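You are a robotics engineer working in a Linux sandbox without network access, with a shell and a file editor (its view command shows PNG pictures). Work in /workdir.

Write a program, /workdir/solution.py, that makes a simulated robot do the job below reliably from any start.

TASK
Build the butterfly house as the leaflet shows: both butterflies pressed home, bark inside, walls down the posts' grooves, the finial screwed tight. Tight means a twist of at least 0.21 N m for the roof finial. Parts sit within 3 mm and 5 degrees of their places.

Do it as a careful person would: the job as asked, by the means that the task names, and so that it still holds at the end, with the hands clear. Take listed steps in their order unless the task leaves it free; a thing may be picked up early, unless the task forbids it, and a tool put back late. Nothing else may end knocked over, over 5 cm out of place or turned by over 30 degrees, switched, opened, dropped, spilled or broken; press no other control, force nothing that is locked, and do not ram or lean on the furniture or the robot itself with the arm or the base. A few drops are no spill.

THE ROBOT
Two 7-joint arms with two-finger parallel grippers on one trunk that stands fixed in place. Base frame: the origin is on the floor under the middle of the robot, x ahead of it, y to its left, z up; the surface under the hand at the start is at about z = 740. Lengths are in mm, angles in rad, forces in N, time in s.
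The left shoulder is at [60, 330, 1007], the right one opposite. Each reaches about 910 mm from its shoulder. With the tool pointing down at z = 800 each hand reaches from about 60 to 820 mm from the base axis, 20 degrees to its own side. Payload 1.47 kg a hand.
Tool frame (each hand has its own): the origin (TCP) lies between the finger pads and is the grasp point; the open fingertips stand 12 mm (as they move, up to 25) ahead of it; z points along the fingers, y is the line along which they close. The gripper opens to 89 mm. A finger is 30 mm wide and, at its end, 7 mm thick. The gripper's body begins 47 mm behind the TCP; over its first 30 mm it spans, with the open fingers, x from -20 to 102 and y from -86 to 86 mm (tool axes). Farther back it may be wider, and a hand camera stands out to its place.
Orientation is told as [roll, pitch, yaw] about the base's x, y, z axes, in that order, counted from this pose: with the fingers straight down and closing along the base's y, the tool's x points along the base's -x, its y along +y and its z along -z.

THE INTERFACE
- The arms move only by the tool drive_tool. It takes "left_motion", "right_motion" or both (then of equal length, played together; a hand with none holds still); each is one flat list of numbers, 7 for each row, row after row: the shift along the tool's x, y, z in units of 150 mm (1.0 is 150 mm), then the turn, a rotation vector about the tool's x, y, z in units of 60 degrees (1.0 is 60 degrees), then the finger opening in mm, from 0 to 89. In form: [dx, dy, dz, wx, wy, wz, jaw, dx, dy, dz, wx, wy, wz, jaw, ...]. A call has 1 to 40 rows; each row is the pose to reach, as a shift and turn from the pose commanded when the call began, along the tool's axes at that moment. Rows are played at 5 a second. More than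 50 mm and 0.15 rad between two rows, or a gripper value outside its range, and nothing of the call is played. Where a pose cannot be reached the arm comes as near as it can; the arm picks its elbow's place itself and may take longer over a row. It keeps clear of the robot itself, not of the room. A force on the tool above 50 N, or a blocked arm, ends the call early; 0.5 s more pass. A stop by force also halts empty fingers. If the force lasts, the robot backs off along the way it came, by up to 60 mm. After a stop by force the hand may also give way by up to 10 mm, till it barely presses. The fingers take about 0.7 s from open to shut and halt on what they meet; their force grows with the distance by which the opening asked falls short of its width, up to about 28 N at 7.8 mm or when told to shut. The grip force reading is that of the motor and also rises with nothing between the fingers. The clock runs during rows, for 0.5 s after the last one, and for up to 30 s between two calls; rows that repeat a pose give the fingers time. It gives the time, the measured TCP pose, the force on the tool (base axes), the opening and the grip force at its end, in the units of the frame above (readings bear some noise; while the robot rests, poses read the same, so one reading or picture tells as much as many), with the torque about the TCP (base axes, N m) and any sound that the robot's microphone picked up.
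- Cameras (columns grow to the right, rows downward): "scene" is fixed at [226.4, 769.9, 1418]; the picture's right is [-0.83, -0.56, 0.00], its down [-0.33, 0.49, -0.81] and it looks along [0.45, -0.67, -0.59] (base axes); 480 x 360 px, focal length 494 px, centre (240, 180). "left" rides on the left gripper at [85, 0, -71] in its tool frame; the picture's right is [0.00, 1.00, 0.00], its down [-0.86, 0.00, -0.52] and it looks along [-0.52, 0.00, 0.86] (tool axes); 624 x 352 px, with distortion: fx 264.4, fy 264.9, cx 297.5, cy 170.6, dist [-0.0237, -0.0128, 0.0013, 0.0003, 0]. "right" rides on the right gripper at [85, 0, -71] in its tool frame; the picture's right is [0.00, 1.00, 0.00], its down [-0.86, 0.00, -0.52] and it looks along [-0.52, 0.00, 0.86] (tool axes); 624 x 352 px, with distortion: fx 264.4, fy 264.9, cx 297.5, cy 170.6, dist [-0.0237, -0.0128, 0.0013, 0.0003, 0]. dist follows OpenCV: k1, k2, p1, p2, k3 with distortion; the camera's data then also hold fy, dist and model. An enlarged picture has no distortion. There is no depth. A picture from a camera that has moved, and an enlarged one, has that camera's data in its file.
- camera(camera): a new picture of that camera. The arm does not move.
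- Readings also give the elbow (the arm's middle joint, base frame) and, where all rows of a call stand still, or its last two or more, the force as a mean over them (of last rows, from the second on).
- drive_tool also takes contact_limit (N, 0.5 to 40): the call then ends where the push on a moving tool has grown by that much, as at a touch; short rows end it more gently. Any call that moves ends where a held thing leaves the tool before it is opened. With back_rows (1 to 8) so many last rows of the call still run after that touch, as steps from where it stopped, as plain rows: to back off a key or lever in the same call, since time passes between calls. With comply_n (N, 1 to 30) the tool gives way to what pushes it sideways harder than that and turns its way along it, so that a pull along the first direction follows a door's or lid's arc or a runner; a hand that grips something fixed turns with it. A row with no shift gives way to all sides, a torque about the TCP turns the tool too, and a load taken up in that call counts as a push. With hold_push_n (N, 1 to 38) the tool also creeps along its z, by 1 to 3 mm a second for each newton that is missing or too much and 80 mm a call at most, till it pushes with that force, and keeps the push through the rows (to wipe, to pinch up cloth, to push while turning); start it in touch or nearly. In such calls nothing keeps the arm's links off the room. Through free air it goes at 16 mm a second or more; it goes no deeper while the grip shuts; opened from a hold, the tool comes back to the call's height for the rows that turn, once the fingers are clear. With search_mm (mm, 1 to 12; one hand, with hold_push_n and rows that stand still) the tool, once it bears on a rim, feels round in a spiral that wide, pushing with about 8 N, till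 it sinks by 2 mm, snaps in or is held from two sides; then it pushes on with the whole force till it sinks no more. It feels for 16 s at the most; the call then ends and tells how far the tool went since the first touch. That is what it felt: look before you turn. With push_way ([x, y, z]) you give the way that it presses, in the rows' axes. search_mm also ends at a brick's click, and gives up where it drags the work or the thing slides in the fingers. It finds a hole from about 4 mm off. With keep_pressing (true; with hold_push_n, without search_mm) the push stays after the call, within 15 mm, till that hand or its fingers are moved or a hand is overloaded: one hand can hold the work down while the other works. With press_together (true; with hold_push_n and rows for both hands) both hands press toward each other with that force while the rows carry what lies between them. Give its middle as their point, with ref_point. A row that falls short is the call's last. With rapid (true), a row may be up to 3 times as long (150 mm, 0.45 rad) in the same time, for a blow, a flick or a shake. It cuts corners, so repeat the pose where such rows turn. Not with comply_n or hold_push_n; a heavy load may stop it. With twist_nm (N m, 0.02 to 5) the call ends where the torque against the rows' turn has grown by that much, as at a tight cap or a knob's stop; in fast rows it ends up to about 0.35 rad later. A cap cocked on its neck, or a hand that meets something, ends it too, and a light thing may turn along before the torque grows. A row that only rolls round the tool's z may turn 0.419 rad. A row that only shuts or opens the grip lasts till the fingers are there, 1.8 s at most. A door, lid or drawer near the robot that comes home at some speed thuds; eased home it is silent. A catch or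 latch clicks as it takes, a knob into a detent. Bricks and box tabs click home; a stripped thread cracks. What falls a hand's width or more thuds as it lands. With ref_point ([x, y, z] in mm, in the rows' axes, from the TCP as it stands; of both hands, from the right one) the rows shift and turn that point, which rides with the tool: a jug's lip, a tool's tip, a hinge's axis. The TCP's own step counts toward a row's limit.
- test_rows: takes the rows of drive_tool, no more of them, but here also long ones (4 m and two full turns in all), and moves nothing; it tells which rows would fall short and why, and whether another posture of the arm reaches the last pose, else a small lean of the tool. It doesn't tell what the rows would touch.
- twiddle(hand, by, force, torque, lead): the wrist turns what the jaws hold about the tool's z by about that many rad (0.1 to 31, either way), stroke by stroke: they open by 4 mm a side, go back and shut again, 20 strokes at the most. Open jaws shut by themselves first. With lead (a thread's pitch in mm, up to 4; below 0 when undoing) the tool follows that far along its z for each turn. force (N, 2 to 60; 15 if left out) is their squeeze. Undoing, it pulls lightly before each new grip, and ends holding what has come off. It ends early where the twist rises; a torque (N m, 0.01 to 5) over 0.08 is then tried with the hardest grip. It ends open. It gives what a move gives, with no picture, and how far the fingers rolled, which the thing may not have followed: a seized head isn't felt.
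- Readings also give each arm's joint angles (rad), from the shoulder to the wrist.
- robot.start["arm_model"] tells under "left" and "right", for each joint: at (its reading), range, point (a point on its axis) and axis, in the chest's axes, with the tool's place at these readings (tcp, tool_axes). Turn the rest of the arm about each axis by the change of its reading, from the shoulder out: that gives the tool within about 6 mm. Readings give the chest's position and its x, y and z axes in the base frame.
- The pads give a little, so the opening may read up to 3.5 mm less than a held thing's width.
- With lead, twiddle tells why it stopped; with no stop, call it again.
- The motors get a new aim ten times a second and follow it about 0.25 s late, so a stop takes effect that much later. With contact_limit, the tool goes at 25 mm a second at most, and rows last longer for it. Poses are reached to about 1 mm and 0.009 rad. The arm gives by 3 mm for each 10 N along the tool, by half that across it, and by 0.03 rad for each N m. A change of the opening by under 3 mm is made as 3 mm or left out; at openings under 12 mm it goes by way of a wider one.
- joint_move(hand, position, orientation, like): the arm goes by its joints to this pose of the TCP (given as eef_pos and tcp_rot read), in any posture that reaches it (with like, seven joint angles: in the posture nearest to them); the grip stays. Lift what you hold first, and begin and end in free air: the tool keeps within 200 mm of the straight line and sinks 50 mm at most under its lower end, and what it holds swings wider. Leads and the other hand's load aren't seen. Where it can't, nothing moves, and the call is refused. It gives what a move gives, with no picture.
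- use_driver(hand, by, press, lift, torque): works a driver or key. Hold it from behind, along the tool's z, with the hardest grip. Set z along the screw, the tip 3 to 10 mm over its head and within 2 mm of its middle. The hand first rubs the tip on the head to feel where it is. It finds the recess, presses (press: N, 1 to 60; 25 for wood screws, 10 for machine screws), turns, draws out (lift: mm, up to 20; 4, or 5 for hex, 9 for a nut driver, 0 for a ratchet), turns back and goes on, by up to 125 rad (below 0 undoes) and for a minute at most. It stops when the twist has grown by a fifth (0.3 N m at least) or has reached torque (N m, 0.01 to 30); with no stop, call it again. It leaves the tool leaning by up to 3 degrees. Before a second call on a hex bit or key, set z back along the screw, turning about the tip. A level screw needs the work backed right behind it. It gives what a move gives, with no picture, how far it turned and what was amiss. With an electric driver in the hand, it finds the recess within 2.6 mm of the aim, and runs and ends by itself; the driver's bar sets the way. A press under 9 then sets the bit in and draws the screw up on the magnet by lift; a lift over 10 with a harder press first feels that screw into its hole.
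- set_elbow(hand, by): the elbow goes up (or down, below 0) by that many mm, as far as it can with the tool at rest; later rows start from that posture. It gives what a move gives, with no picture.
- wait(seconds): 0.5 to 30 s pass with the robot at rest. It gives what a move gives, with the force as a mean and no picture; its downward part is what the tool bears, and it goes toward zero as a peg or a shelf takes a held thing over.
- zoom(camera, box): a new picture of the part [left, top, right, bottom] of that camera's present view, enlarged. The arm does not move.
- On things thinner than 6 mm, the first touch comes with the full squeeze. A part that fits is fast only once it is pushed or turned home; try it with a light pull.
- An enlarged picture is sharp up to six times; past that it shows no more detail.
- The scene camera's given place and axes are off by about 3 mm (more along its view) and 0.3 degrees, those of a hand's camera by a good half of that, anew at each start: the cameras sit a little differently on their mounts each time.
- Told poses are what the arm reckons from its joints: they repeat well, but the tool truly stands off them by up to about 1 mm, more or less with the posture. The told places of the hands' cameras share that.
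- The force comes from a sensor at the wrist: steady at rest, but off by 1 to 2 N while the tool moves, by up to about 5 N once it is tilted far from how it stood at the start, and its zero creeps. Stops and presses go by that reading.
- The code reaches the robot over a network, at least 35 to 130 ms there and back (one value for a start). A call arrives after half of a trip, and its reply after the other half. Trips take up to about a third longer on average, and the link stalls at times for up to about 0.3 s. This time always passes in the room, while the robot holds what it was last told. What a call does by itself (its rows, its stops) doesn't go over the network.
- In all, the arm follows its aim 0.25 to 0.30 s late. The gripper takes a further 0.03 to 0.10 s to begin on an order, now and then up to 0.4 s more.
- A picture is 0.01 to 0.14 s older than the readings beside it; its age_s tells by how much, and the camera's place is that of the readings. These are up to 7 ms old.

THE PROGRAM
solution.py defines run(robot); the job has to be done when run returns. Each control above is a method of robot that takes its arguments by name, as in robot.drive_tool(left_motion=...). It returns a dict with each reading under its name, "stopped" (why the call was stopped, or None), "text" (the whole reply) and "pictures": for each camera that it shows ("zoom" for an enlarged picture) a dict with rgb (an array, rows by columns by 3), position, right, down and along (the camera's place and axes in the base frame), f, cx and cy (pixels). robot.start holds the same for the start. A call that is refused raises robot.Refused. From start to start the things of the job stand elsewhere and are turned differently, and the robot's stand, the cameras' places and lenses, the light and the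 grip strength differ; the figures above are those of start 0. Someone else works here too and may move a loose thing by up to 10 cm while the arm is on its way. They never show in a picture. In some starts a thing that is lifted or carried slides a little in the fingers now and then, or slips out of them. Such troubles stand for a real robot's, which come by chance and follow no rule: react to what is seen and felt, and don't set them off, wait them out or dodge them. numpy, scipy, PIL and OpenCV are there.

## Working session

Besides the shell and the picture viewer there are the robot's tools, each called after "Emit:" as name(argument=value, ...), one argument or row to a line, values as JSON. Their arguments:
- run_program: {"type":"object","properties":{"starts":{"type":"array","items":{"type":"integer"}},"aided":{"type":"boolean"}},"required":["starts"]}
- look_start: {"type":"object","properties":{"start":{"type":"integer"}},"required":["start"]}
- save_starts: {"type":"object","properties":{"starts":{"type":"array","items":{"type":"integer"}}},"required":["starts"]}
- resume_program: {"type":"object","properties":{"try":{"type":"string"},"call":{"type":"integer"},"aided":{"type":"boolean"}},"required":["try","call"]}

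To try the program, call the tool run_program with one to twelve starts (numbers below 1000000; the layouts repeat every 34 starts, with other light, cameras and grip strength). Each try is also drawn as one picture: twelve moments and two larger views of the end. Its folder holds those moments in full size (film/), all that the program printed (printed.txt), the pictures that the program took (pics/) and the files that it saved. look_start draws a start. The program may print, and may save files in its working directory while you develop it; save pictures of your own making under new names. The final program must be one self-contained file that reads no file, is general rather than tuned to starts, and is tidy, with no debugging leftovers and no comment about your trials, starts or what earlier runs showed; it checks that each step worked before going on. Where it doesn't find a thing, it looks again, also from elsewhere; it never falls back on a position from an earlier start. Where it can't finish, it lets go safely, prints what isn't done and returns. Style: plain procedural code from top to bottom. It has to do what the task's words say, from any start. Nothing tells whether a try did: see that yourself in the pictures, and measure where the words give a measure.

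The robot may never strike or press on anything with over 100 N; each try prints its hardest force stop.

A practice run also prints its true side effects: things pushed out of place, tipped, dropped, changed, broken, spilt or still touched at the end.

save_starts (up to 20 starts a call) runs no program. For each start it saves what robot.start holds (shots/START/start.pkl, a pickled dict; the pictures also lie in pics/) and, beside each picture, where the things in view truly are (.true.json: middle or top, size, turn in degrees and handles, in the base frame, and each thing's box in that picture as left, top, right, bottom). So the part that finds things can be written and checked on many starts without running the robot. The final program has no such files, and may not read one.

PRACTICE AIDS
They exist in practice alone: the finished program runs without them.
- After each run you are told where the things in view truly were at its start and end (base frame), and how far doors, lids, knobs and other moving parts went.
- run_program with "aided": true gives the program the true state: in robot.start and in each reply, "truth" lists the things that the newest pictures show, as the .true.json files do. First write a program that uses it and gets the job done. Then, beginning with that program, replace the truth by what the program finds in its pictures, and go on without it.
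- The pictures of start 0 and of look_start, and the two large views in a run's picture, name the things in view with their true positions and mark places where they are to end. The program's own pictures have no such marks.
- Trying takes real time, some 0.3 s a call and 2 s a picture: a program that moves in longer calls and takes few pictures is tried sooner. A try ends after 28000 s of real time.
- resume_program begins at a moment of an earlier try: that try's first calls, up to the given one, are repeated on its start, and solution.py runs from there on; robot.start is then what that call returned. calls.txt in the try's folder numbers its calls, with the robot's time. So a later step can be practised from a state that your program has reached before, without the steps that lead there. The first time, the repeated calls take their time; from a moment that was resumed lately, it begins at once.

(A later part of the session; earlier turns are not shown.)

```bash
cd /workdir && cat src/a_shapes.py src/b_arms.py
```

```text
"""Builds the butterfly house that the leaflet shows.

Lengths are in mm. A pose is a 4 x 4 matrix. Every thing is modelled by convex solids; the same
models serve to find it in pictures and to keep the arms clear of it.
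"""
import contextlib
import functools
import itertools

import cv2
import numpy as np
from scipy.sparse.csgraph import dijkstra
from scipy.spatial import ConvexHull
from scipy.spatial.transform import Rotation

DEG = np.pi / 180
X, Y, Z = np.eye(3)
HANDS = ("left", "right")
RNG = np.random.default_rng(0)
EDGE_DATA = ("edge", "along", "n1", "n2", "smooth")


# ---------------------------------------------------------------- poses

def pose(place=(0, 0, 0), turn=None):
    T = np.eye(4)
    T[:3, 3] = place
    if turn is not None:
        T[:3, :3] = turn
    return T


def rot(vector):
    return Rotation.from_rotvec(vector).as_matrix()


def rotvec(R):
    return Rotation.from_matrix(R[:3, :3]).as_rotvec()


def yawed(degrees, place=(0, 0, 0)):
    return pose(place, rot(Z * degrees * DEG))


def inv(T):
    return pose(-T[:3, :3].T @ T[:3, 3], T[:3, :3].T)


def at(T, points):
    return np.asarray(points, float) @ T[:3, :3].T + T[:3, 3]


def shifted(T, by):
    return pose(T[:3, 3] + by, T[:3, :3])


def turned(T, vector, about):
    R = rot(vector)
    return pose(about - R @ about, R) @ T


def norm(v):
    return np.linalg.norm(v, axis=-1)


def unit(v):
    return v / np.maximum(norm(v), 1e-9)[..., None]


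def apart(A, B):
    """Distance and angle (degrees) between two poses."""
    return norm(A[:3, 3] - B[:3, 3]), norm(rotvec(inv(A) @ B)) / DEG


# ---------------------------------------------------------------- shapes

def solid(points, colour=None):
    """A convex solid: its face planes, triangles and creases."""
    points = np.array(points, float)
    hull = ConvexHull(points)
    normals = hull.equations[:, :3]
    creases = [(*points[np.delete(hull.simplices[i], k)], normals[i], normals[j])
               for i, others in enumerate(hull.neighbors) for k, j in enumerate(others)
               if i < j and normals[i] @ normals[j] < 0.99999]
    first = np.unique(hull.equations.round(4) + 0.0, axis=0, return_index=True)[1]
    return dict(points=points, colour=colour, planes=hull.equations[first], normals=normals,
                triangles=points[hull.simplices], creases=creases, low=points.min(0), high=points.max(0))


def box(xs, ys, zs, colour=None):
    return solid(list(itertools.product(xs, ys, zs)), colour)


def taper(levels, colour=None, centre=(0, 0)):
    """A stack of rectangles, each given as (z, half length, half width)."""
    return solid([(centre[0] + i * a, centre[1] + j * b, z)
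                  for z, a, b in levels for i in (-1, 1) for j in (-1, 1)], colour)


def lathe(levels, colour=None, centre=(0, 0), sides=24):
    """A stack of circles, each given as (z, radius)."""
    angles = np.arange(sides) * 2 * np.pi / sides
    grow = 1 / np.cos(np.pi / sides / 1.25)
    return solid([(centre[0] + grow * r * np.cos(a), centre[1] + grow * r * np.sin(a), z)
                  for z, r in levels for a in angles], colour)


def outside(piece, points):
    """How far points lie outside a solid (below zero: inside)."""
    return (points @ piece["planes"][:, :3].T + piece["planes"][:, 3]).max(-1)


def filled(solids, cuts, points):
    full = np.any([outside(s, points) < 0 for s in solids], axis=0)
    return full & ~np.any([outside(c, points) < 0.01 for c in cuts], axis=0) if cuts else full


def shape(solids, cuts=(), step=1.0):
    """A thing's model: solids less cuts, with points along its edges and points on its skin."""
    rows = []
    for piece in list(solids) + list(cuts):
        for a, b, n1, n2 in piece["creases"]:
            count = max(1, round(norm(b - a) / step))
            rows += [(a + (b - a) * (k + 0.5) / count, (b - a) / count, n1, n2) for k in range(count)]
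    point, along, n1, n2 = np.array(rows).transpose(1, 0, 2)
    angles = (np.arange(16) + 0.37) * np.pi / 8
    ring = n1[:, None] * np.cos(angles)[:, None] + np.cross(unit(along), n1)[:, None] * np.sin(angles)[:, None]
    share = filled(solids, cuts, point[:, None] + 0.2 * ring).mean(1)
    smooth = (n1 * n2).sum(1) > np.cos(24 * DEG)
    keep = (share > 0) & (share < 1) & (smooth | (share != 0.5))
    triangles = np.concatenate([s["triangles"] for s in solids])
    areas = norm(np.cross(triangles[:, 1] - triangles[:, 0], triangles[:, 2] - triangles[:, 0])) / 2
    pick = RNG.choice(len(areas), 1500, p=areas / areas.sum())
    skin = (triangles[pick] * RNG.dirichlet([1, 1, 1], len(pick))[..., None]).sum(1)
    normal = np.concatenate([s["normals"] for s in solids])[pick]
    colour = np.array([s["colour"] for s in solids for _ in s["triangles"]])[pick]
    bare = filled(solids, cuts, skin - 0.1 * normal) & ~filled(solids, (), skin + 0.1 * normal)
    corners = np.concatenate([s["points"] for s in solids])
    return dict(solids=solids, edge=point[keep], along=along[keep], n1=n1[keep], n2=n2[keep], smooth=smooth[keep],
                skin=skin[bare], normal=normal[bare], colour=colour[bare], area=np.full(bare.sum(), areas.sum() / len(pick)),
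                corners=corners, middle=(corners.min(0) + corners.max(0)) / 2, size=norm(np.ptp(corners, axis=0)))


def merged(members):
    """One model of several, each given with its pose."""
    model = {key: np.concatenate([at(T, m[key]) for m, T in members]) for key in ("edge", "skin", "corners")}
    model.update({key: np.concatenate([m[key] @ T[:3, :3].T for m, T in members]) for key in ("along", "n1", "n2", "normal")})
    model.update({key: np.concatenate([m[key] for m, T in members]) for key in ("smooth", "colour", "area")})
    model["solids"] = [solid(at(T, s["points"]), s["colour"]) for m, T in members for s in m["solids"]]
    return dict(model, middle=members[0][0]["middle"], size=norm(np.ptp(model["corners"], axis=0)))


def slot(x, y, length, width, zs):
    return box((x - length / 2, x + length / 2), (y - width / 2, y + width / 2), zs)


def floor_shape():
    cuts = [slot(x, y, 12.6, 12.6, (8, 20)) for x in (-45, 45) for y in (-45, 45)]
    cuts += [slot(x, 0, 11, 41, (10, 20)) for x in (-19, 19)]
    cuts += [lathe([(8, r), (20, r)], centre=c) for r, c in ((15.5, (0, -98)), (4.2, (-52, -108)), (4.2, (52, -108)))]
    return shape([box((-72, 72), (-132, 66), (0, 20), "cedar"), lathe([(20, 3), (244, 3)], "cedar", sides=16)], cuts)


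def post_shape():
    grooves = [[(x, y * w, z) for x in (4, 10) for y in (-1, 1) for z, w in levels]
               for levels in (((11, 3.5), (155, 3.5)), ((155, 3.5), (161, 5.4)))]
    cuts = [solid(np.array(g)[:, order]) for g in grooves for order in ([0, 1, 2], [1, 0, 2])]
    return shape([taper([(11, 10, 10), (161, 10, 10)], "ivory"),
                  taper([(0, 3.5, 3.5), (3, 6, 6), (11, 6, 6)], "ivory")], cuts)


def wall_shape(colour, openings):
    cuts = [solid([(x + 4 * np.cos(a), y, 78 + (half - 4) * np.sign(np.sin(a)) + 4 * np.sin(a))
                   for a in np.arange(7.5, 360, 15) * DEG for y in (-3, 3)]) for x, half in openings]
    return shape([taper([(0, 38, 2), (3, 40, 3), (146, 40, 3), (149, 38, 2)], colour)], cuts)


def butterfly_shape(colour, notch, fore, hind):
    wings = [solid([(side * x, y, z + 0.25 * x) for x, y in [(1.5, 0), notch] + outline for z in (49.8, 52.8)], colour)
             for outline in (fore, hind) for side in (-1, 1)]
    return shape([lathe([(0, 2.7), (1.3, 4), (11, 4)], "pine"), lathe([(11, 6.7), (15, 6.7)], "green"),
                  lathe([(15, 3.8), (38.9, 3.8)], "green"), box((-7, 7), (-11.8, 11.8), (38.9, 51.5), "black")] + wings,
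                 step=0.6)


def rack_shape(length, width, cuts):
    return shape([taper([(0, length / 2, width / 2), (20, length / 2, width / 2)], "slate")], cuts)


POST_SEATS = (-75, -25, 25, 75)
WALL_SEATS = ((-52, -50), (52, -50), (-52, 50), (52, 50))
BARK_SEATS = (-90, -40)
STEM_SEATS = (18, 85)
SHAPES = {
    "floor": floor_shape(),
    "post": post_shape(),
    "back wall": wall_shape("pink", []),
    "side wall": wall_shape("teal", [(0, 38)]),
    "front wall": wall_shape("yellow", [(-21, 32), (0, 46), (21, 32)]),
    "bark": shape([taper([(0, 18.5, 3.5), (2.5, 20, 5), (122.5, 20, 5), (125, 18.5, 3.5)], "brown")]),
    "roof": shape([taper([(6, 74, 74), (10, 74, 74), (47, 16, 16)], "red"), taper([(47, 16, 16), (69, 16, 16)], "ivory"),
                   taper([(0, 64, 64), (6, 64, 64)], "ivory")], [slot(0, 0, 7.4, 7.4, (47, 69))]),
    "cup": shape([lathe([(0, 13.4), (2.5, 15), (28, 15)], "copper", sides=32)],
                 [lathe([(4, 12.8), (28, 12.8)], sides=32)], 0.6),
    "finial": shape([lathe([(0, 14.3), (20, 14.3), (26, 10), (33, 3.8)], "brown", sides=32),
                     lathe([(33, 3.8), (40, 2)], "brown", sides=16)], [lathe([(0, 3.5), (12, 3.5)])], 0.6),
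    "orange butterfly": butterfly_shape("orange", (17.5, 0.7),
                                        [(22.8, 7.5), (24.7, 16), (21.9, 20.1), (13, 18.1), (4.3, 10.6)],
                                        [(19.9, -5), (18.5, -12.7), (12, -17.8), (5.9, -14.5), (2.2, -8)]),
    "blue butterfly": butterfly_shape("blue", (15.2, 0.1),
                                      [(20, 1.5), (23.9, 7), (23, 13.3), (17.7, 17.2), (9.7, 16.4), (3.9, 11.4)],
                                      [(19.9, -4.5), (19.4, -11), (13.4, -15.7), (6.4, -14.1), (2.3, -8)]),
    "leaflet": shape([solid([(x + 0.5 * up, y, 0.866 * up) for x in (0, 2) for y in (-213, 213) for up in (0, 305)],
                            "paper")], step=2),
    "post rack": rack_shape(200, 56, [slot(x, 0, 13, 13, (8, 20)) for x in POST_SEATS]),
    "wall rack": rack_shape(210, 140, [slot(x, y, 82.5, 7.2, (6, 20)) for x, y in WALL_SEATS]),
    "bark rack": rack_shape(230, 70, [slot(x, 0, 11.5, 41.5, (8, 20)) for x in BARK_SEATS]
                            + [lathe([(8, 4.7), (20, 4.7)], centre=(x, 0)) for x in STEM_SEATS]),
    "wrist": shape([taper([(-250, 52, 52), (-150, 45, 45)], "ivory")], step=10),
    "hand": shape([box((-58, 108), (-86, 86), (-150, 25), "black")], step=10),
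    "forearm": shape([taper([(-330, 55, 55), (50, 55, 55)], "ivory", (-15, 0))], step=10),
}


def tip_reach(gap):
    """How far the fingertips stand ahead of the TCP at this opening."""
    return np.sqrt(52 ** 2 - (gap / 2 - 9) ** 2) - 26.5


def finger_solids(gap):
    """Pads, their backs and the linkage, in the tool's frame."""
    half, tip = gap / 2, tip_reach(gap)
    elbow = [np.interp(gap, (0, 10, 30, 60, 89), v) for v in ((52, 57.5, 66, 77.5, 86), (-39.5, -42, -49, -58, -71))]
    pieces = [[(x, half + y, tip + z) for x, z in ((-16, -42), (16, -42), (-16, -3), (16, -3), (-13, 0), (13, 0))
               for y in (0, 6.6)],
              [(x, half + y, tip + z) for x, z in ((-8.5, -42), (8.5, -42), (-8.5, -15), (8.5, -15), (-4, -10.3), (4, -10.3))
               for y in (6.6, 13.4)],
              [(x, y, z) for x in (-15, 15) for y, z in ((half + 2, tip - 42), (half + 16, tip - 42), (10, -55), (40, -55))],
              [(x, y, z) for x in (-8, 8) for y, z in ((half + 16, tip - 42), (elbow[0], elbow[1] + 4),
                                                       (elbow[0], elbow[1] - 4), (40, elbow[1] - 26))]]
    return [solid(np.array(p) * (1, side, 1), "black") for p in pieces for side in (-1, 1)]


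# ---------------------------------------------------------------- the arms and the room that they need

TABLE = 740.0
SHOULDER = {"left": np.array([60, 330, 1007.0]), "right": np.array([60, -330, 1007.0])}
SIDE = {"left": 1, "right": -1}
SIGNS = {"left": np.array([-1, 1, -1, 1, -1, 1, -1.0]), "right": np.ones(7)}
LOWEST = np.array([-3.054, -2.024, -3.054, 0.5, -3.054, -1.658, -3.054])
HIGHEST = np.array([3.054, 2.059, 3.054, 3.0, 3.054, 2.4, 3.054])
UPPER_ARM, FOREARM, WRIST = np.array([[52.5, 0, 293], [-77.5, 0, 342.5], [-76, 0, 97]])
FLANGE = yawed(180, (0, 0, 150))
DOWN = np.diag([-1.0, 1, -1])
CAMERA = pose((85, 0, -70.5), np.array([[0, 1, 0], [-0.855, 0, -0.5186], [-0.5186, 0, 0.855]]).T)
HOUSING = [taper([(-47, 21, 49), (-105, 30, 49), (-150, 37.5, 38)]), box((-58, -30), (-16, 16), (-122, -85)),
           solid(at(CAMERA, list(itertools.product((-15, 15), (-15, 15), (-30, -1))))),
           solid([(x, y, z) for x, z in ((30, -112), (30, -148), (104, -100), (88, -88)) for y in (-12, 12)])]
LINK_BALLS = ((4, np.outer(np.arange(-300, 1, 50), Z), 60), (5, np.array([[-40, 0, 0]]), 62),
              (6, np.outer(np.arange(-135, -20, 22), Z), 52))


def spin(axis, angle):
    """Turns about the y axis (1) or the z axis (2) by an array of angles."""
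    i, j = (axis + 1) % 3, (axis + 2) % 3
    R = np.zeros(np.shape(angle) + (3, 3))
    R[..., axis, axis] = 1
    R[..., i, i] = R[..., j, j] = np.cos(angle)
    R[..., j, i] = np.sin(angle)
    R[..., i, j] = -R[..., j, i]
    return R


def forward(hand, q):
    """The poses of the seven joints and of the tool, for one posture or for many."""
    q = np.asarray(q) * SIGNS[hand]
    frames = [pose(SHOULDER[hand])]
    for k, offset in enumerate((0, 0, 0, UPPER_ARM, FOREARM, 0, WRIST)):
        link = np.zeros(q.shape[:-1] + (4, 4))
        link[..., :3, :3], link[..., :3, 3], link[..., 3, 3] = spin(2 - k % 2, q[..., k]), offset, 1
        frames.append(frames[-1] @ link)
    return frames[1:] + [frames[-1] @ FLANGE]


def postures(hand, T):
    """The postures that bring the tool to a pose, sampled along the last joint."""
    q7 = np.linspace(-2.9, 2.9, 120)
    flange = T @ inv(FLANGE)
    R6 = flange[:3, :3] @ spin(2, -q7)
    wrist = flange[:3, 3] - R6 @ WRIST - SHOULDER[hand]
    cosine = (norm(wrist) ** 2 - norm(UPPER_ARM) ** 2 - norm(FOREARM) ** 2) / (2 * norm(UPPER_ARM) * norm(FOREARM))
    q7, R6, wrist, cosine = (v[np.abs(cosine) < 1] for v in (q7, R6, wrist, cosine))
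    q4 = np.arccos(cosine) + np.arccos(unit(UPPER_ARM) @ unit(FOREARM))
    seen4, seen6 = UPPER_ARM @ spin(1, q4) + FOREARM, np.einsum("nij,ni->nj", R6, wrist)
    cosine = seen4[:, 2] / np.hypot(seen6[:, 0], seen6[:, 2])
    q7, R6, q4, seen4, seen6, cosine = (v[np.abs(cosine) < 1] for v in (q7, R6, q4, seen4, seen6, cosine))
    q6 = -np.arccos(cosine) - np.arctan2(seen6[:, 0], seen6[:, 2])
    seen5 = np.einsum("nij,nj->ni", spin(1, q6), seen6)
    q5 = np.arctan2(seen4[:, 1], seen4[:, 0]) - np.arctan2(seen5[:, 1], seen5[:, 0])
    R3 = R6 @ spin(1, -q6) @ spin(2, -q5) @ spin(1, -q4)
    q1, q2, q3 = np.arctan2(R3[:, 1, 2], R3[:, 0, 2]), np.arccos(R3[:, 2, 2].clip(-1, 1)), np.arctan2(R3[:, 2, 1], -R3[:, 2, 0])
    Q = np.r_[np.c_[q1, q2, q3, q4, q5, q6, q7], np.c_[q1 + np.pi, -q2, q3 + np.pi, q4, q5, q6, q7]]
    return ((Q + np.pi) % (2 * np.pi) - np.pi) * SIGNS[hand]


def strain(Q):
    """How awkward postures are: near a joint's end, stretched, twisted or with a straight wrist."""
    spare = np.minimum(Q - LOWEST, HIGHEST - Q)
    cost = 12 * (np.maximum(0.5 - spare, 0) ** 2).sum(-1) + 0.25 * (Q[..., [0, 2, 4]] ** 2).sum(-1)
    return np.where((spare.min(-1) > 0.15) & (Q[..., 5] > 0.25), cost + np.maximum(0.6 - Q[..., 5], 0), np.inf)


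def follow(hand, Q, T):
    """The postures that the arm takes on a short straight way from the postures Q to the pose T (nan: none)."""
    for _ in range(12):
        frames = forward(hand, Q)
        tool = frames[7]
        miss = np.c_[(T[:3, 3] - tool[:, :3, 3]) / 300,
                     Rotation.from_matrix(T[:3, :3] @ tool[:, :3, :3].transpose(0, 2, 1)).as_rotvec()]
        if norm(miss).max() < 1e-3:
            break
        axes = np.stack([frames[k][:, :3, 2 - k % 2] for k in range(7)], 1) * SIGNS[hand][:, None]
        arms = np.stack([tool[:, :3, 3] - frames[k][:, :3, 3] for k in range(7)], 1)
        rates = np.concatenate([np.cross(axes, arms) / 300, axes], 2)
        step = (rates @ np.linalg.solve(rates.transpose(0, 2, 1) @ rates + 1e-4 * np.eye(6), miss[..., None]))[..., 0]
        Q = Q + step / np.maximum(1, norm(step) / 0.25)[:, None]
    return np.where(norm(miss)[:, None] < 2e-3, Q, np.nan)


def dots(solids, spacing):
    """Points spread over the skins of solids, their corners among them."""
    points = [s["points"] for s in solids]
    for triangle in np.concatenate([s["triangles"] for s in solids]):
        n = int(norm(triangle - np.roll(triangle, 1, 0)).max() * 1.5 / spacing) + 1
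        points.append(np.array([(i, j, n - i - j) for i in range(n + 1) for j in range(n + 1 - i)]) / n @ triangle)
    points = np.concatenate(points)
    return points[np.sort(np.unique(np.rint(points / spacing), axis=0, return_index=True)[1])]


@functools.cache
def gripper_solids(gap):
    return finger_solids(gap) + HOUSING


@functools.cache
def gripper_balls(gap, coarse=False):
    """Points on the gripper, with the room that each needs around it."""
    solids = gripper_solids(gap)
    groups = ((solids[:8], 14, 3), (solids[8:], 22, 8)) if coarse else ((solids[:4], 6, 1), (solids[4:], 12, 5))
    return np.concatenate([np.c_[points, np.full(len(points), room)]
                           for group, spacing, room in groups for points in [dots(group, spacing)]])


@functools.cache
def part_balls(kind):
    points = dots(SHAPES[kind]["solids"], 5 + SHAPES[kind]["size"] / 30)
    return np.c_[points, np.zeros(len(points))]


def placed(T, balls):
    """Balls (x, y, z, radius) as carried by one pose or by many."""
    centres = balls[:, :3] @ np.swapaxes(T[..., :3, :3], -1, -2) + T[..., None, :3, 3]
    return np.concatenate([centres, np.broadcast_to(balls[:, 3:], centres.shape[:-1] + (1,))], -1)


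def link_balls(frames):
    return np.concatenate([placed(frames[k], np.c_[points, np.full(len(points), radius)])
                           for k, points, radius in LINK_BALLS], -2)


def clearance(balls, things, enough=25.0, table=TABLE):
    """The least room between each set of balls and the table or the things. The thin rod counts as thicker."""
    flat = balls.reshape(-1, 4)
    room = np.minimum(flat[:, 2] - flat[:, 3] - table, enough)
    low, high = (flat[:, :3] - flat[:, 3:] - enough).T.copy(), (flat[:, :3] + flat[:, 3:] + enough).T.copy()
    for thing in things:
        model = SHAPES[thing["kind"]]
        corners = at(thing["pose"], model["corners"])
        near = np.flatnonzero(low[2] < corners[:, 2].max())
        for k in (0, 1):
            near = near[(low[k, near] < corners[:, k].max()) & (high[k, near] > corners[:, k].min())]
        if len(near):
            local = at(inv(thing["pose"]), flat[near, :3])
            for piece in model["solids"]:
                radius = flat[near, 3] + 6 * (np.sort(piece["high"] - piece["low"])[1] < 7)
                beyond = norm(local - local.clip(piece["low"], piece["high"]))
                close = beyond - radius < room[near]
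                distance = outside(piece, local[close])
                distance = np.where(distance > 0, np.maximum(distance, beyond[close]), distance) - radius[close]
                room[near[close]] = np.minimum(room[near[close]], distance)
    return room.reshape(balls.shape[:-1]).min(-1)


def within_reach(hand, poses):
    return all(norm(at(T, (0, 0, -247)) - SHOULDER[hand]) < 720 and SIDE[hand] * T[1, 3] > -270 for T in poses)


def reach(hand, poses, things):
    """The easiest postures for straight moves from the first of the poses to each other one, and their strain."""
    if not within_reach(hand, poses):
        return None
    Q = postures(hand, poses[0])
    cost = strain(Q)
    if not np.isfinite(cost).any():
        return None
    Q = Q[np.argsort(cost)[:min(np.isfinite(cost).sum(), 25):3]]
    Q = np.stack([Q] + [follow(hand, Q, T) for T in poses[1:]], 1)
    Q = Q[np.isfinite(strain(Q)).all(1)]
    if len(Q):
        Q = Q[clearance(link_balls(forward(hand, Q)), things, 10.0).min(1) > 5]
    if not len(Q):
        return None
    cost = strain(Q).max(1)
    return Q[cost.argmin()], cost.min()


def find_way(hand, start, goal, balls, things, loaded):
    """Postures to pass on a free way to a goal, with these balls riding on the tool. A load goes low over the bench."""
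    def room(Q):
        frames = forward(hand, Q)
        tips = placed(frames[7], balls)
        spare = clearance(np.concatenate([tips, link_balls(frames)], 1), things, 40.0)
        return frames[7], np.minimum(spare, frames[7][:, 0, 3] - 430 if loaded else tips[..., 0].min(1) - 240)

    def is_free(a, b):
        swing = norm(forward(hand, a)[7][:3, 3] - forward(hand, b)[7][:3, 3]) + 200 * np.abs(a - b).max()
        tools, spare = room(np.linspace(a, b, int(swing / 14) + 3))
        far = norm(tools[:, None, :3, 3] - ends[:, :3, 3])
        return (spare > np.minimum(wanted, (np.minimum(room_at_ends, wanted) - 3 + wanted / 120 * far).min(1))).all()

    nodes = np.array([start, goal])
    ends, room_at_ends = room(nodes)
    for wanted, count in ((25, 0), (25, 30), (16, 30), (9, 60), (4, 100)):
        for T, q in zip(ends, nodes[:2]):
            for k in range(count):
                aside = RNG.normal(size=3) * (60, 60, 0) * (k % 3) - RNG.uniform(0, 80) * T[:3, 2] * (k % 2)
                via = follow(hand, q[None], shifted(T, 220 * RNG.random() ** 2 * Z + aside))
                if np.isfinite(strain(via)[0]) and room(via)[1][0] > wanted:
                    nodes = np.r_[nodes, via]
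        height = (forward(hand, nodes)[7][:, 2, 3] - ends[:, 2, 3].max()).clip(0) / 120 * loaded
        length = norm((nodes[:, None] - nodes) * (1.5, 1.5, 1, 1.2, 0.6, 0.6, 0.4)) + 0.4 + height + height[:, None]
        free = set()
        for _ in range(10 * count + 1):
            before = dijkstra(length, indices=1, return_predecessors=True)[1]
            if before[0] < 0:
                break
            route = [0]
            while route[-1] != 1:
                route.append(before[route[-1]])
            for a, b in zip(route, route[1:]):
                if (a, b) not in free and not is_free(nodes[a], nodes[b]):
                    length[a, b] = length[b, a] = 0
                    break
                free.add((a, b))
            else:
                return nodes[route]
    return None
```

```bash
cd /workdir && cat src/c_fit.py src/d_robot.py
```

```text
# ---------------------------------------------------------------- fitting a model to the edges in pictures

def project(view, points):
    """Pixels and depths of points."""
    d = at(view["from base"], points)
    depth = np.maximum(d[..., 2], 1.0)
    return d[..., :2] / depth[..., None] * view["f"] + view["centre"], d[..., 2]


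def in_picture(view, pixels, border=0):
    height, width = view["rgb"].shape[:2]
    return (pixels >= border).all(-1) & (pixels[..., 0] <= width - 1 - border) & (pixels[..., 1] <= height - 1 - border)


def hidden(points, eye, blockers):
    """Which points have a solid between them and the eye. A blocker is (solids, pose, how far it is widened)."""
    covered = np.zeros(len(points), bool)
    for solids, T, widen in blockers:
        start, end = at(inv(T), points), at(inv(T), eye)
        way = end - start
        for piece in solids:
            middle = (piece["low"] + piece["high"]) / 2
            nearest = np.clip(((middle - start) * way).sum(1) / (way * way).sum(1), 0, 1)
            near = ~covered & (norm(start + nearest[:, None] * way - middle) < norm(piece["high"] - middle) + widen + 1)
            if near.any():
                planes = piece["planes"]
                offset = start[near] @ planes[:, :3].T + planes[:, 3] - widen
                rate = way[near] @ planes[:, :3].T
                t = -offset / np.where(np.abs(rate) < 1e-9, 1e-9, rate)
                enter, leave = np.where(rate <= -1e-9, t, 0).max(1), np.where(rate > -1e-9, t, 1).min(1)
                covered[near] = np.maximum(enter, 0) < np.minimum(leave, 1)
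    return covered


def visible_edges(model, T, view, blockers, most=350):
    """Edge points that a view should show: their places, pixels, normals in the picture and lengths in pixels."""
    eye = view["eye"]
    sight = at(inv(T), eye) - model["edge"]
    outline = ((sight * model["n1"]).sum(1) > 0) != ((sight * model["n2"]).sum(1) > 0)
    use = outline | ~model["smooth"]
    points = at(T, model["edge"][use])
    pixels, depth = project(view, points)
    along = project(view, at(T, (model["edge"] + model["along"])[use]))[0] - pixels
    length = norm(along) * ((depth > 30) & in_picture(view, pixels, 4))
    spacing = max(3.0, length.sum() / (2 * most))
    count = np.diff(np.floor(np.cumsum(np.r_[0, length]) / spacing))
    index = np.flatnonzero(count)
    index = index[~hidden(points[index], eye, [(model["solids"], T, -0.12)] + blockers)]
    return points[index], pixels[index], unit(along[index]) @ np.array([[0, 1], [-1, 0]]), count[index] * spacing


def pixel_rates(view, points, normals, about):
    """How far each point moves along its normal in the picture for a shift and a turn about a point."""
    d = at(view["from base"], points)
    rate = np.c_[normals, -(normals * d[:, :2]).sum(1) / d[:, 2]] * (view["f"] / d[:, 2:]) @ view["from base"][:3, :3]
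    return np.c_[rate, np.cross(points - about, rate)]


def edge_peaks(view, pixels, normals, reach):
    """The changes of colour met along each normal: their offsets in pixels and their strengths (0 to 1)."""
    offsets = np.arange(-reach - 2, reach + 3, dtype=float)
    line = pixels[:, None] + offsets[:, None] * normals[:, None]
    across = (normals @ np.array([[0, 1], [-1, 0]]))[:, None]
    profile = sum(cv2.remap(view["smooth"], (line + k * across).astype(np.float32), None, cv2.INTER_LINEAR,
                            borderMode=cv2.BORDER_REPLICATE) for k in (-1.5, 0, 1.5)) / 3
    slope = norm(profile[:, 2:] - profile[:, :-2]) / 2
    before, here, after = slope[:, :-2], slope[:, 1:-1], slope[:, 2:]
    contrast = here / (1.5 + 0.018 * profile[:, 2:-2].mean(-1))
    strength = contrast ** 2 / (1 + contrast ** 2) * ((here > before) & (here >= after))
    for k in (2, 3):
        wider = np.pad(here, ((0, 0), (k, k)))
        strength *= here > 0.3 * np.maximum(wider[:, :-2 * k], wider[:, 2 * k:])
    where = offsets[2:-2] + 0.5 * (after - before) / np.maximum(2 * here - before - after, 1e-6) * (strength > 0)
    best = np.argsort(-strength, axis=1)[:, :min(8, reach + 1)]
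    return np.take_along_axis(where, best, 1), np.take_along_axis(strength, best, 1)


def doubt(shift, tilt, yaw, height=None):
    """Standard errors of a pose in the base's axes (mm and degrees), as a matrix."""
    return np.diag([shift, shift, shift if height is None else height, tilt * DEG, tilt * DEG, yaw * DEG])


def search_edges(rates, where, strength, weight, start, spread):
    """A random search, narrowing down, for the step that brings the most edge points onto peaks."""
    centre, root = start, np.eye(len(start)) * spread
    reach = int(np.abs(where).max()) + 2
    grid = np.arange(-reach, reach + 0.1, 0.5)
    rows = np.arange(len(rates))[:, None]
    for _ in range(7):
        blur = np.clip(0.35 * np.median(norm(rates @ root)), 1.2, 6)
        table = (strength[..., None] * np.exp(-0.5 * ((where[..., None] - grid) / blur) ** 2)).max(1)
        table = (table - table.mean(1, keepdims=True) * min(1, reach / blur / 8)) * weight[:, None]
        tries = centre + RNG.normal(size=(700, len(start))) @ root.T
        tries[0] = centre
        cell = np.clip(np.rint((rates @ (tries - start).T + reach) * 2).astype(int), 0, len(grid) - 1)
        score = table[rows, cell].sum(0) / weight.sum() - 0.004 * (tries ** 2).sum(1)
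        elite = tries[np.argsort(-score)[:40]]
        centre = elite[:10].mean(0)
        root = np.linalg.cholesky((elite - centre).T @ (elite - centre) / 40 + 1e-8 * np.eye(len(start)))
    return centre


def settle(rates, where, strength, weight, start, states, blurs):
    """Draws each state's edge points onto their nearest peaks. Returns the states, their information and their matches."""
    for blur in blurs:
        miss = where - ((states - start) @ rates.T)[..., None]
        likely = strength * np.exp(-0.5 * (miss / blur) ** 2)
        miss = np.take_along_axis(miss, likely.argmax(2)[..., None], 2)[..., 0]
        trust = likely.max(2) * weight / 12
        information = (trust[:, None] * rates.T) @ rates + np.eye(len(start))
        states = states + np.linalg.solve(information, ((trust * miss) @ rates - states)[..., None])[..., 0]
    miss = where - ((states - start) @ rates.T)[..., None]
    return states, information, (strength * np.exp(-0.5 * (miss / 1.2) ** 2)).max(2) @ weight / weight.sum()


def hop(rates, where, strength, weight, start, centre):
    """The best of the states that are met along the least certain directions."""
    loose = np.linalg.eigh((rates.T * weight) @ rates)[1][:, :2].T
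    tries = np.r_[[start], centre + np.multiply.outer(np.linspace(-2.4, 2.4, 21), loose).reshape(-1, len(start))]
    states, _, matches = settle(rates, where, strength, weight, start, tries, (4, 2.5, 1.5, 1.2))
    return states[(matches - 0.004 * (states ** 2).sum(1)).argmax()]


def fit_edges(model, T0, errors, views, blockers, about=None, searches=1):
    """The pose near T0, within its standard errors, at which the model's edges lie on those in the views.

    Views from other arm postures than the last one's get a small shift of their own. Returns the pose, the share
    of the edges found, and the standard errors that remain."""
    about = at(T0, model["middle"]) if about is None else about
    stands = [s for s in dict.fromkeys(v["stand"] for v in views) if s != views[-1]["stand"]]
    state = np.zeros(6 + 3 * len(stands))
    result = dict(pose=T0, match=0.0, errors=errors, about=about, length=0.0)
    stages = [1.0, 0.5][:searches] + [None, None]
    for number, spread in enumerate(stages):
        step = errors @ state[:6]
        T = shifted(turned(T0, step[3:], about), step[:3])
        rates, where, strength, weight = [], [], [], []
        for view in views:
            own = slice(6 + 3 * stands.index(view["stand"]), 9 + 3 * stands.index(view["stand"])) \
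                if view["stand"] in stands else None
            nudge = 0.8 * state[own] if own else np.zeros(3)
            points, pixels, normals, length = visible_edges(model, shifted(T, nudge), view, blockers + view["blockers"])
            if len(points) < 5:
                continue
            rate = pixel_rates(view, points, normals, about + step[:3])
            full = np.zeros((len(points), len(state)))
            full[:, :6] = rate @ errors
            if own:
                full[:, own] = 0.8 * rate[:, :3]
            reach = int(np.clip(2.5 * spread * np.percentile(norm(full), 80), 7, 70)) if spread else 7
            peaks = edge_peaks(view, pixels, normals, reach)
            for store, value in zip((rates, where, strength, weight), (full, *peaks, length)):
                store.append(value)
        if not rates:
            return result
        rates, where, strength, weight = map(np.concatenate, (rates, where, strength, weight))
        start = state
        if spread:
            few = [values[::1 + len(rates) // 400] for values in (rates, where, strength, weight)]
            state = hop(*few, start, search_edges(*few, start, spread))
        blurs = (2.0, 1.5, 1.2, 1.0) if number < len(stages) - 1 else (1.0, 0.8, 0.7, 0.7)
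        (state,), (information,), (match,) = settle(rates, where, strength, weight, start, state[None], blurs)
    step = errors @ state[:6]
    left = errors @ np.linalg.cholesky(np.linalg.inv(information)[:6, :6])
    return dict(pose=shifted(turned(T0, step[3:], about), step[:3]), match=match, errors=left, about=about + step[:3],
                length=weight.sum())


def error_at(fit, point):
    """The standard error of a fit at a point, along the base's axes."""
    return norm(fit["errors"][:3] + np.cross(fit["errors"][3:].T, point - fit["about"]).T)


def make_view(picture, stand, correction=(0, 0, 0)):
    """A picture with its camera's pose; the correction is a shift of the camera along its own axes."""
    axes = np.array([picture["right"], picture["down"], picture["along"]], float).T
    axes = Rotation.from_matrix(axes).as_matrix()
    eye = picture["position"] + axes @ correction
    rgb = np.asarray(picture["rgb"])
    return dict(rgb=rgb, smooth=cv2.GaussianBlur(rgb.astype(np.float32), (0, 0), 0.7), f=picture["f"], stand=stand,
                centre=np.array([picture["cx"], picture["cy"]]) - 0.5, eye=eye, blockers=[],
                **{"from base": inv(pose(eye, axes))})


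# ---------------------------------------------------------------- moving and looking

NOW = {}
OTHER = {"left": "right", "right": "left"}


class Trouble(Exception):
    """A step did not go as meant."""


def order(control, **arguments):
    try:
        reply = getattr(NOW["robot"], control)(**arguments)
    except NOW["robot"].Refused as refusal:
        raise Trouble(f"{control} was refused: {refusal}")
    NOW["read"].update(reply)
    NOW["heard"] += str(reply.get("heard", ""))
    NOW["at rest"] = control in ("wait", "zoom")
    return reply


def rest():
    """Lets the arms come to rest, before they look or measure."""
    if not NOW["at rest"]:
        order("wait", seconds=0.5)


def reading(hand, name):
    return np.array(NOW["read"][f"{hand}_{name}"], float)


def tool(hand):
    return pose(reading(hand, "eef_pos"), Rotation.from_euler("xyz", reading(hand, "tcp_rot")).as_matrix() @ DOWN)


def glide(hand, goal, speed=200, gap=None, **options):
    """Moves the tool straight to a pose. Tells whether it got there without a stop."""
    start = NOW["aim"][hand]
    NOW["gap"][hand] = NOW["gap"][hand] if gap is None else gap
    step = inv(start) @ goal
    shift, turn = step[:3, 3], rotvec(step)
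    count = int(max(norm(shift) / (speed / 5), norm(turn) / 0.12)) + 1
    rows = [float(v) for k in range(1, count + 1)
            for v in (*shift * k / count / 150, *turn * k / count / (60 * DEG), NOW["gap"][hand])]
    reply = order("drive_tool", **{hand + "_motion": rows}, **options)
    distance, angle = apart(tool(hand), goal)
    arrived = not reply["stopped"] and distance < 3.5 and angle < 2
    NOW["aim"][hand] = goal if arrived and "hold_push_n" not in options else tool(hand)
    return arrived


def set_gap(hand, gap):
    NOW["gap"][hand] = gap
    order("drive_tool", **{hand + "_motion": [0.0] * 6 + [float(gap)]})


def obstacles(*but):
    return [t for t in NOW["things"] if t["pose"] is not None and not t["held"] and not any(t is b for b in but)]


def load(hand):
    return next((t for t in NOW["things"] if t["held"] == hand), None)


def riders(hand):
    """The balls that ride on a tool: the gripper's and those of what it holds."""
    thing = load(hand)
    balls = gripper_balls(round(float(reading(hand, "finger_gap")) / 4) * 4, True)
    return np.r_[balls, placed(thing["grip"], part_balls(thing["kind"]))] if thing else balls


def arm_things(hand):
    """An arm as things that the other one has to keep clear of."""
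    frames = forward(hand, reading(hand, "joint angles"))
    return [dict(kind=kind, pose=frames[k]) for kind, k in (("hand", 7), ("wrist", 7), ("forearm", 4))]


def travel(hand, goal):
    """Takes an arm to a posture, around whatever stands in the way."""
    things = obstacles() + arm_things(OTHER[hand])
    way = find_way(hand, reading(hand, "joint angles"), goal, riders(hand), things, load(hand) is not None)
    if way is None:
        raise Trouble("there is no free way")
    for a, b in zip(way, way[1:]):
        for q in np.linspace(a, b, int(np.abs(b - a).max() / 1.7) + 2)[1:]:
            T = forward(hand, q)[7]
            reply = order("joint_move", hand=hand, position=T[:3, 3].tolist(), like=q.tolist(),
                          orientation=Rotation.from_matrix(T[:3, :3] @ DOWN).as_euler("xyz").tolist())
            if reply["stopped"] or apart(tool(hand), T)[0] > 5:
                NOW["aim"][hand] = tool(hand)
                raise Trouble(f"the arm stopped on its way: {reply['stopped']}")
            NOW["aim"][hand] = T


def go_to(hand, T):
    way = reach(hand, [T], obstacles() + arm_things(OTHER[hand]))
    if way is None:
        raise Trouble("a pose is out of reach")
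    travel(hand, way[0][0])


def leaning(place, heading, lean, roll=0):
    """A tool pose that points down and leans toward a heading; with no roll the camera is on the near side."""
    return pose(place, rot(Z * heading * DEG) @ rot(-Y * lean * DEG) @ DOWN @ rot(Z * roll * DEG))


def facing(place, point):
    """A tool pose from which the camera sees a point well above the fingers."""
    x, y, z = np.subtract(point, place)
    return leaning(place, np.arctan2(y, x) / DEG, np.clip(np.arctan2(np.hypot(x, y) + 90, -z) / DEG - 27, 0, 48))


def park(hand, watched=(570, 0, 800)):
    """Takes a hand out of the other one's way, with its camera toward a point."""
    T = facing((420, SIDE[hand] * 490, 1130), watched)
    distance, angle = apart(tool(hand), T)
    if distance > 10 or angle > 12:
        go_to(hand, T)


def arm_blockers(hand):
    return [(gripper_solids(round(float(reading(hand, "finger_gap")))), tool(hand), 2.0)] \
        + [(SHAPES[t["kind"]]["solids"], t["pose"], 0.0) for t in arm_things(hand)[1:]]


def take_view(hand, box):
    rest()
    picture = order("zoom", camera=hand, box=[float(v) for v in box])["pictures"]["zoom"]
    view = make_view(picture, (hand, *np.rint(NOW["aim"][hand][:3, 3] / 20)), NOW["mount"][hand])
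    view.update(hand=hand, tool=tool(hand), gap=float(reading(hand, "finger_gap")))
    view["blockers"] = [(gripper_solids(round(view["gap"]))[:-3], view["tool"], 1.5),
                        *arm_blockers(OTHER[hand])]
    return view


def zoom(hand, points, margin=1.2):
    """An enlarged view from a hand's camera that holds these points."""
    lens = NOW["robot"].start["pictures"][hand]
    size = np.array(lens["rgb"].shape[1::-1], float)
    rays = at(inv(tool(hand) @ CAMERA), points)
    least = min(max(1 / 12, lens["f"] / rays[:, 2].clip(10).mean() / 12), 1 / 2)
    rays = (rays[:, :2] / np.maximum(rays[:, 2:], 10)).clip((-1.3, -0.75), (1.3, 0.75))
    r2 = (rays ** 2).sum(1, keepdims=True)
    pixels = rays * (1 + lens["dist"][0] * r2 + lens["dist"][1] * r2 ** 2) * lens["f"] + (lens["cx"], lens["cy"])
    half = size * np.clip((np.ptp(pixels, axis=0) / size).max() * margin / 2, least, 1 / 2)
    middle = ((pixels.min(0) + pixels.max(0)) / 2).clip(half, size - half)
    return take_view(hand, np.r_[middle - half, middle + half])


def begin(robot):
    NOW.update(robot=robot, read=dict(robot.start), things=[], mount={hand: np.zeros(3) for hand in HANDS})
    NOW.update(aim={hand: tool(hand) for hand in HANDS}, gap={hand: 89 for hand in HANDS}, wood={}, gauged=set())
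    NOW.update({"at rest": True, "heard": ""})


def mount_error(view):
    """How far a hand's camera sits off its told place, along its own axes, from the rims of the finger pads."""
    half, tip = view["gap"] / 2, tip_reach(view["gap"]) - 0.7
    pads = shape([box((-15, 13), (side * half, side * (half + 0.1)), (tip - 28, tip)) for side in (-1, 1)], step=0.5)
    x, y, z = pads["edge"].T
    rims = (np.abs(y) < half + 0.01) & ((z > tip - 0.01) | (x < -14.99))
    pads.update({key: pads[key][rims] for key in EDGE_DATA})
    fit = fit_edges(pads, view["tool"], doubt(2.5, 0.02, 0.02), [dict(view, blockers=[])], [], view["eye"], 2)
    return view["from base"][:3, :3] @ (view["tool"] - fit["pose"])[:3, 3] if fit["match"] > 0.6 else None
```

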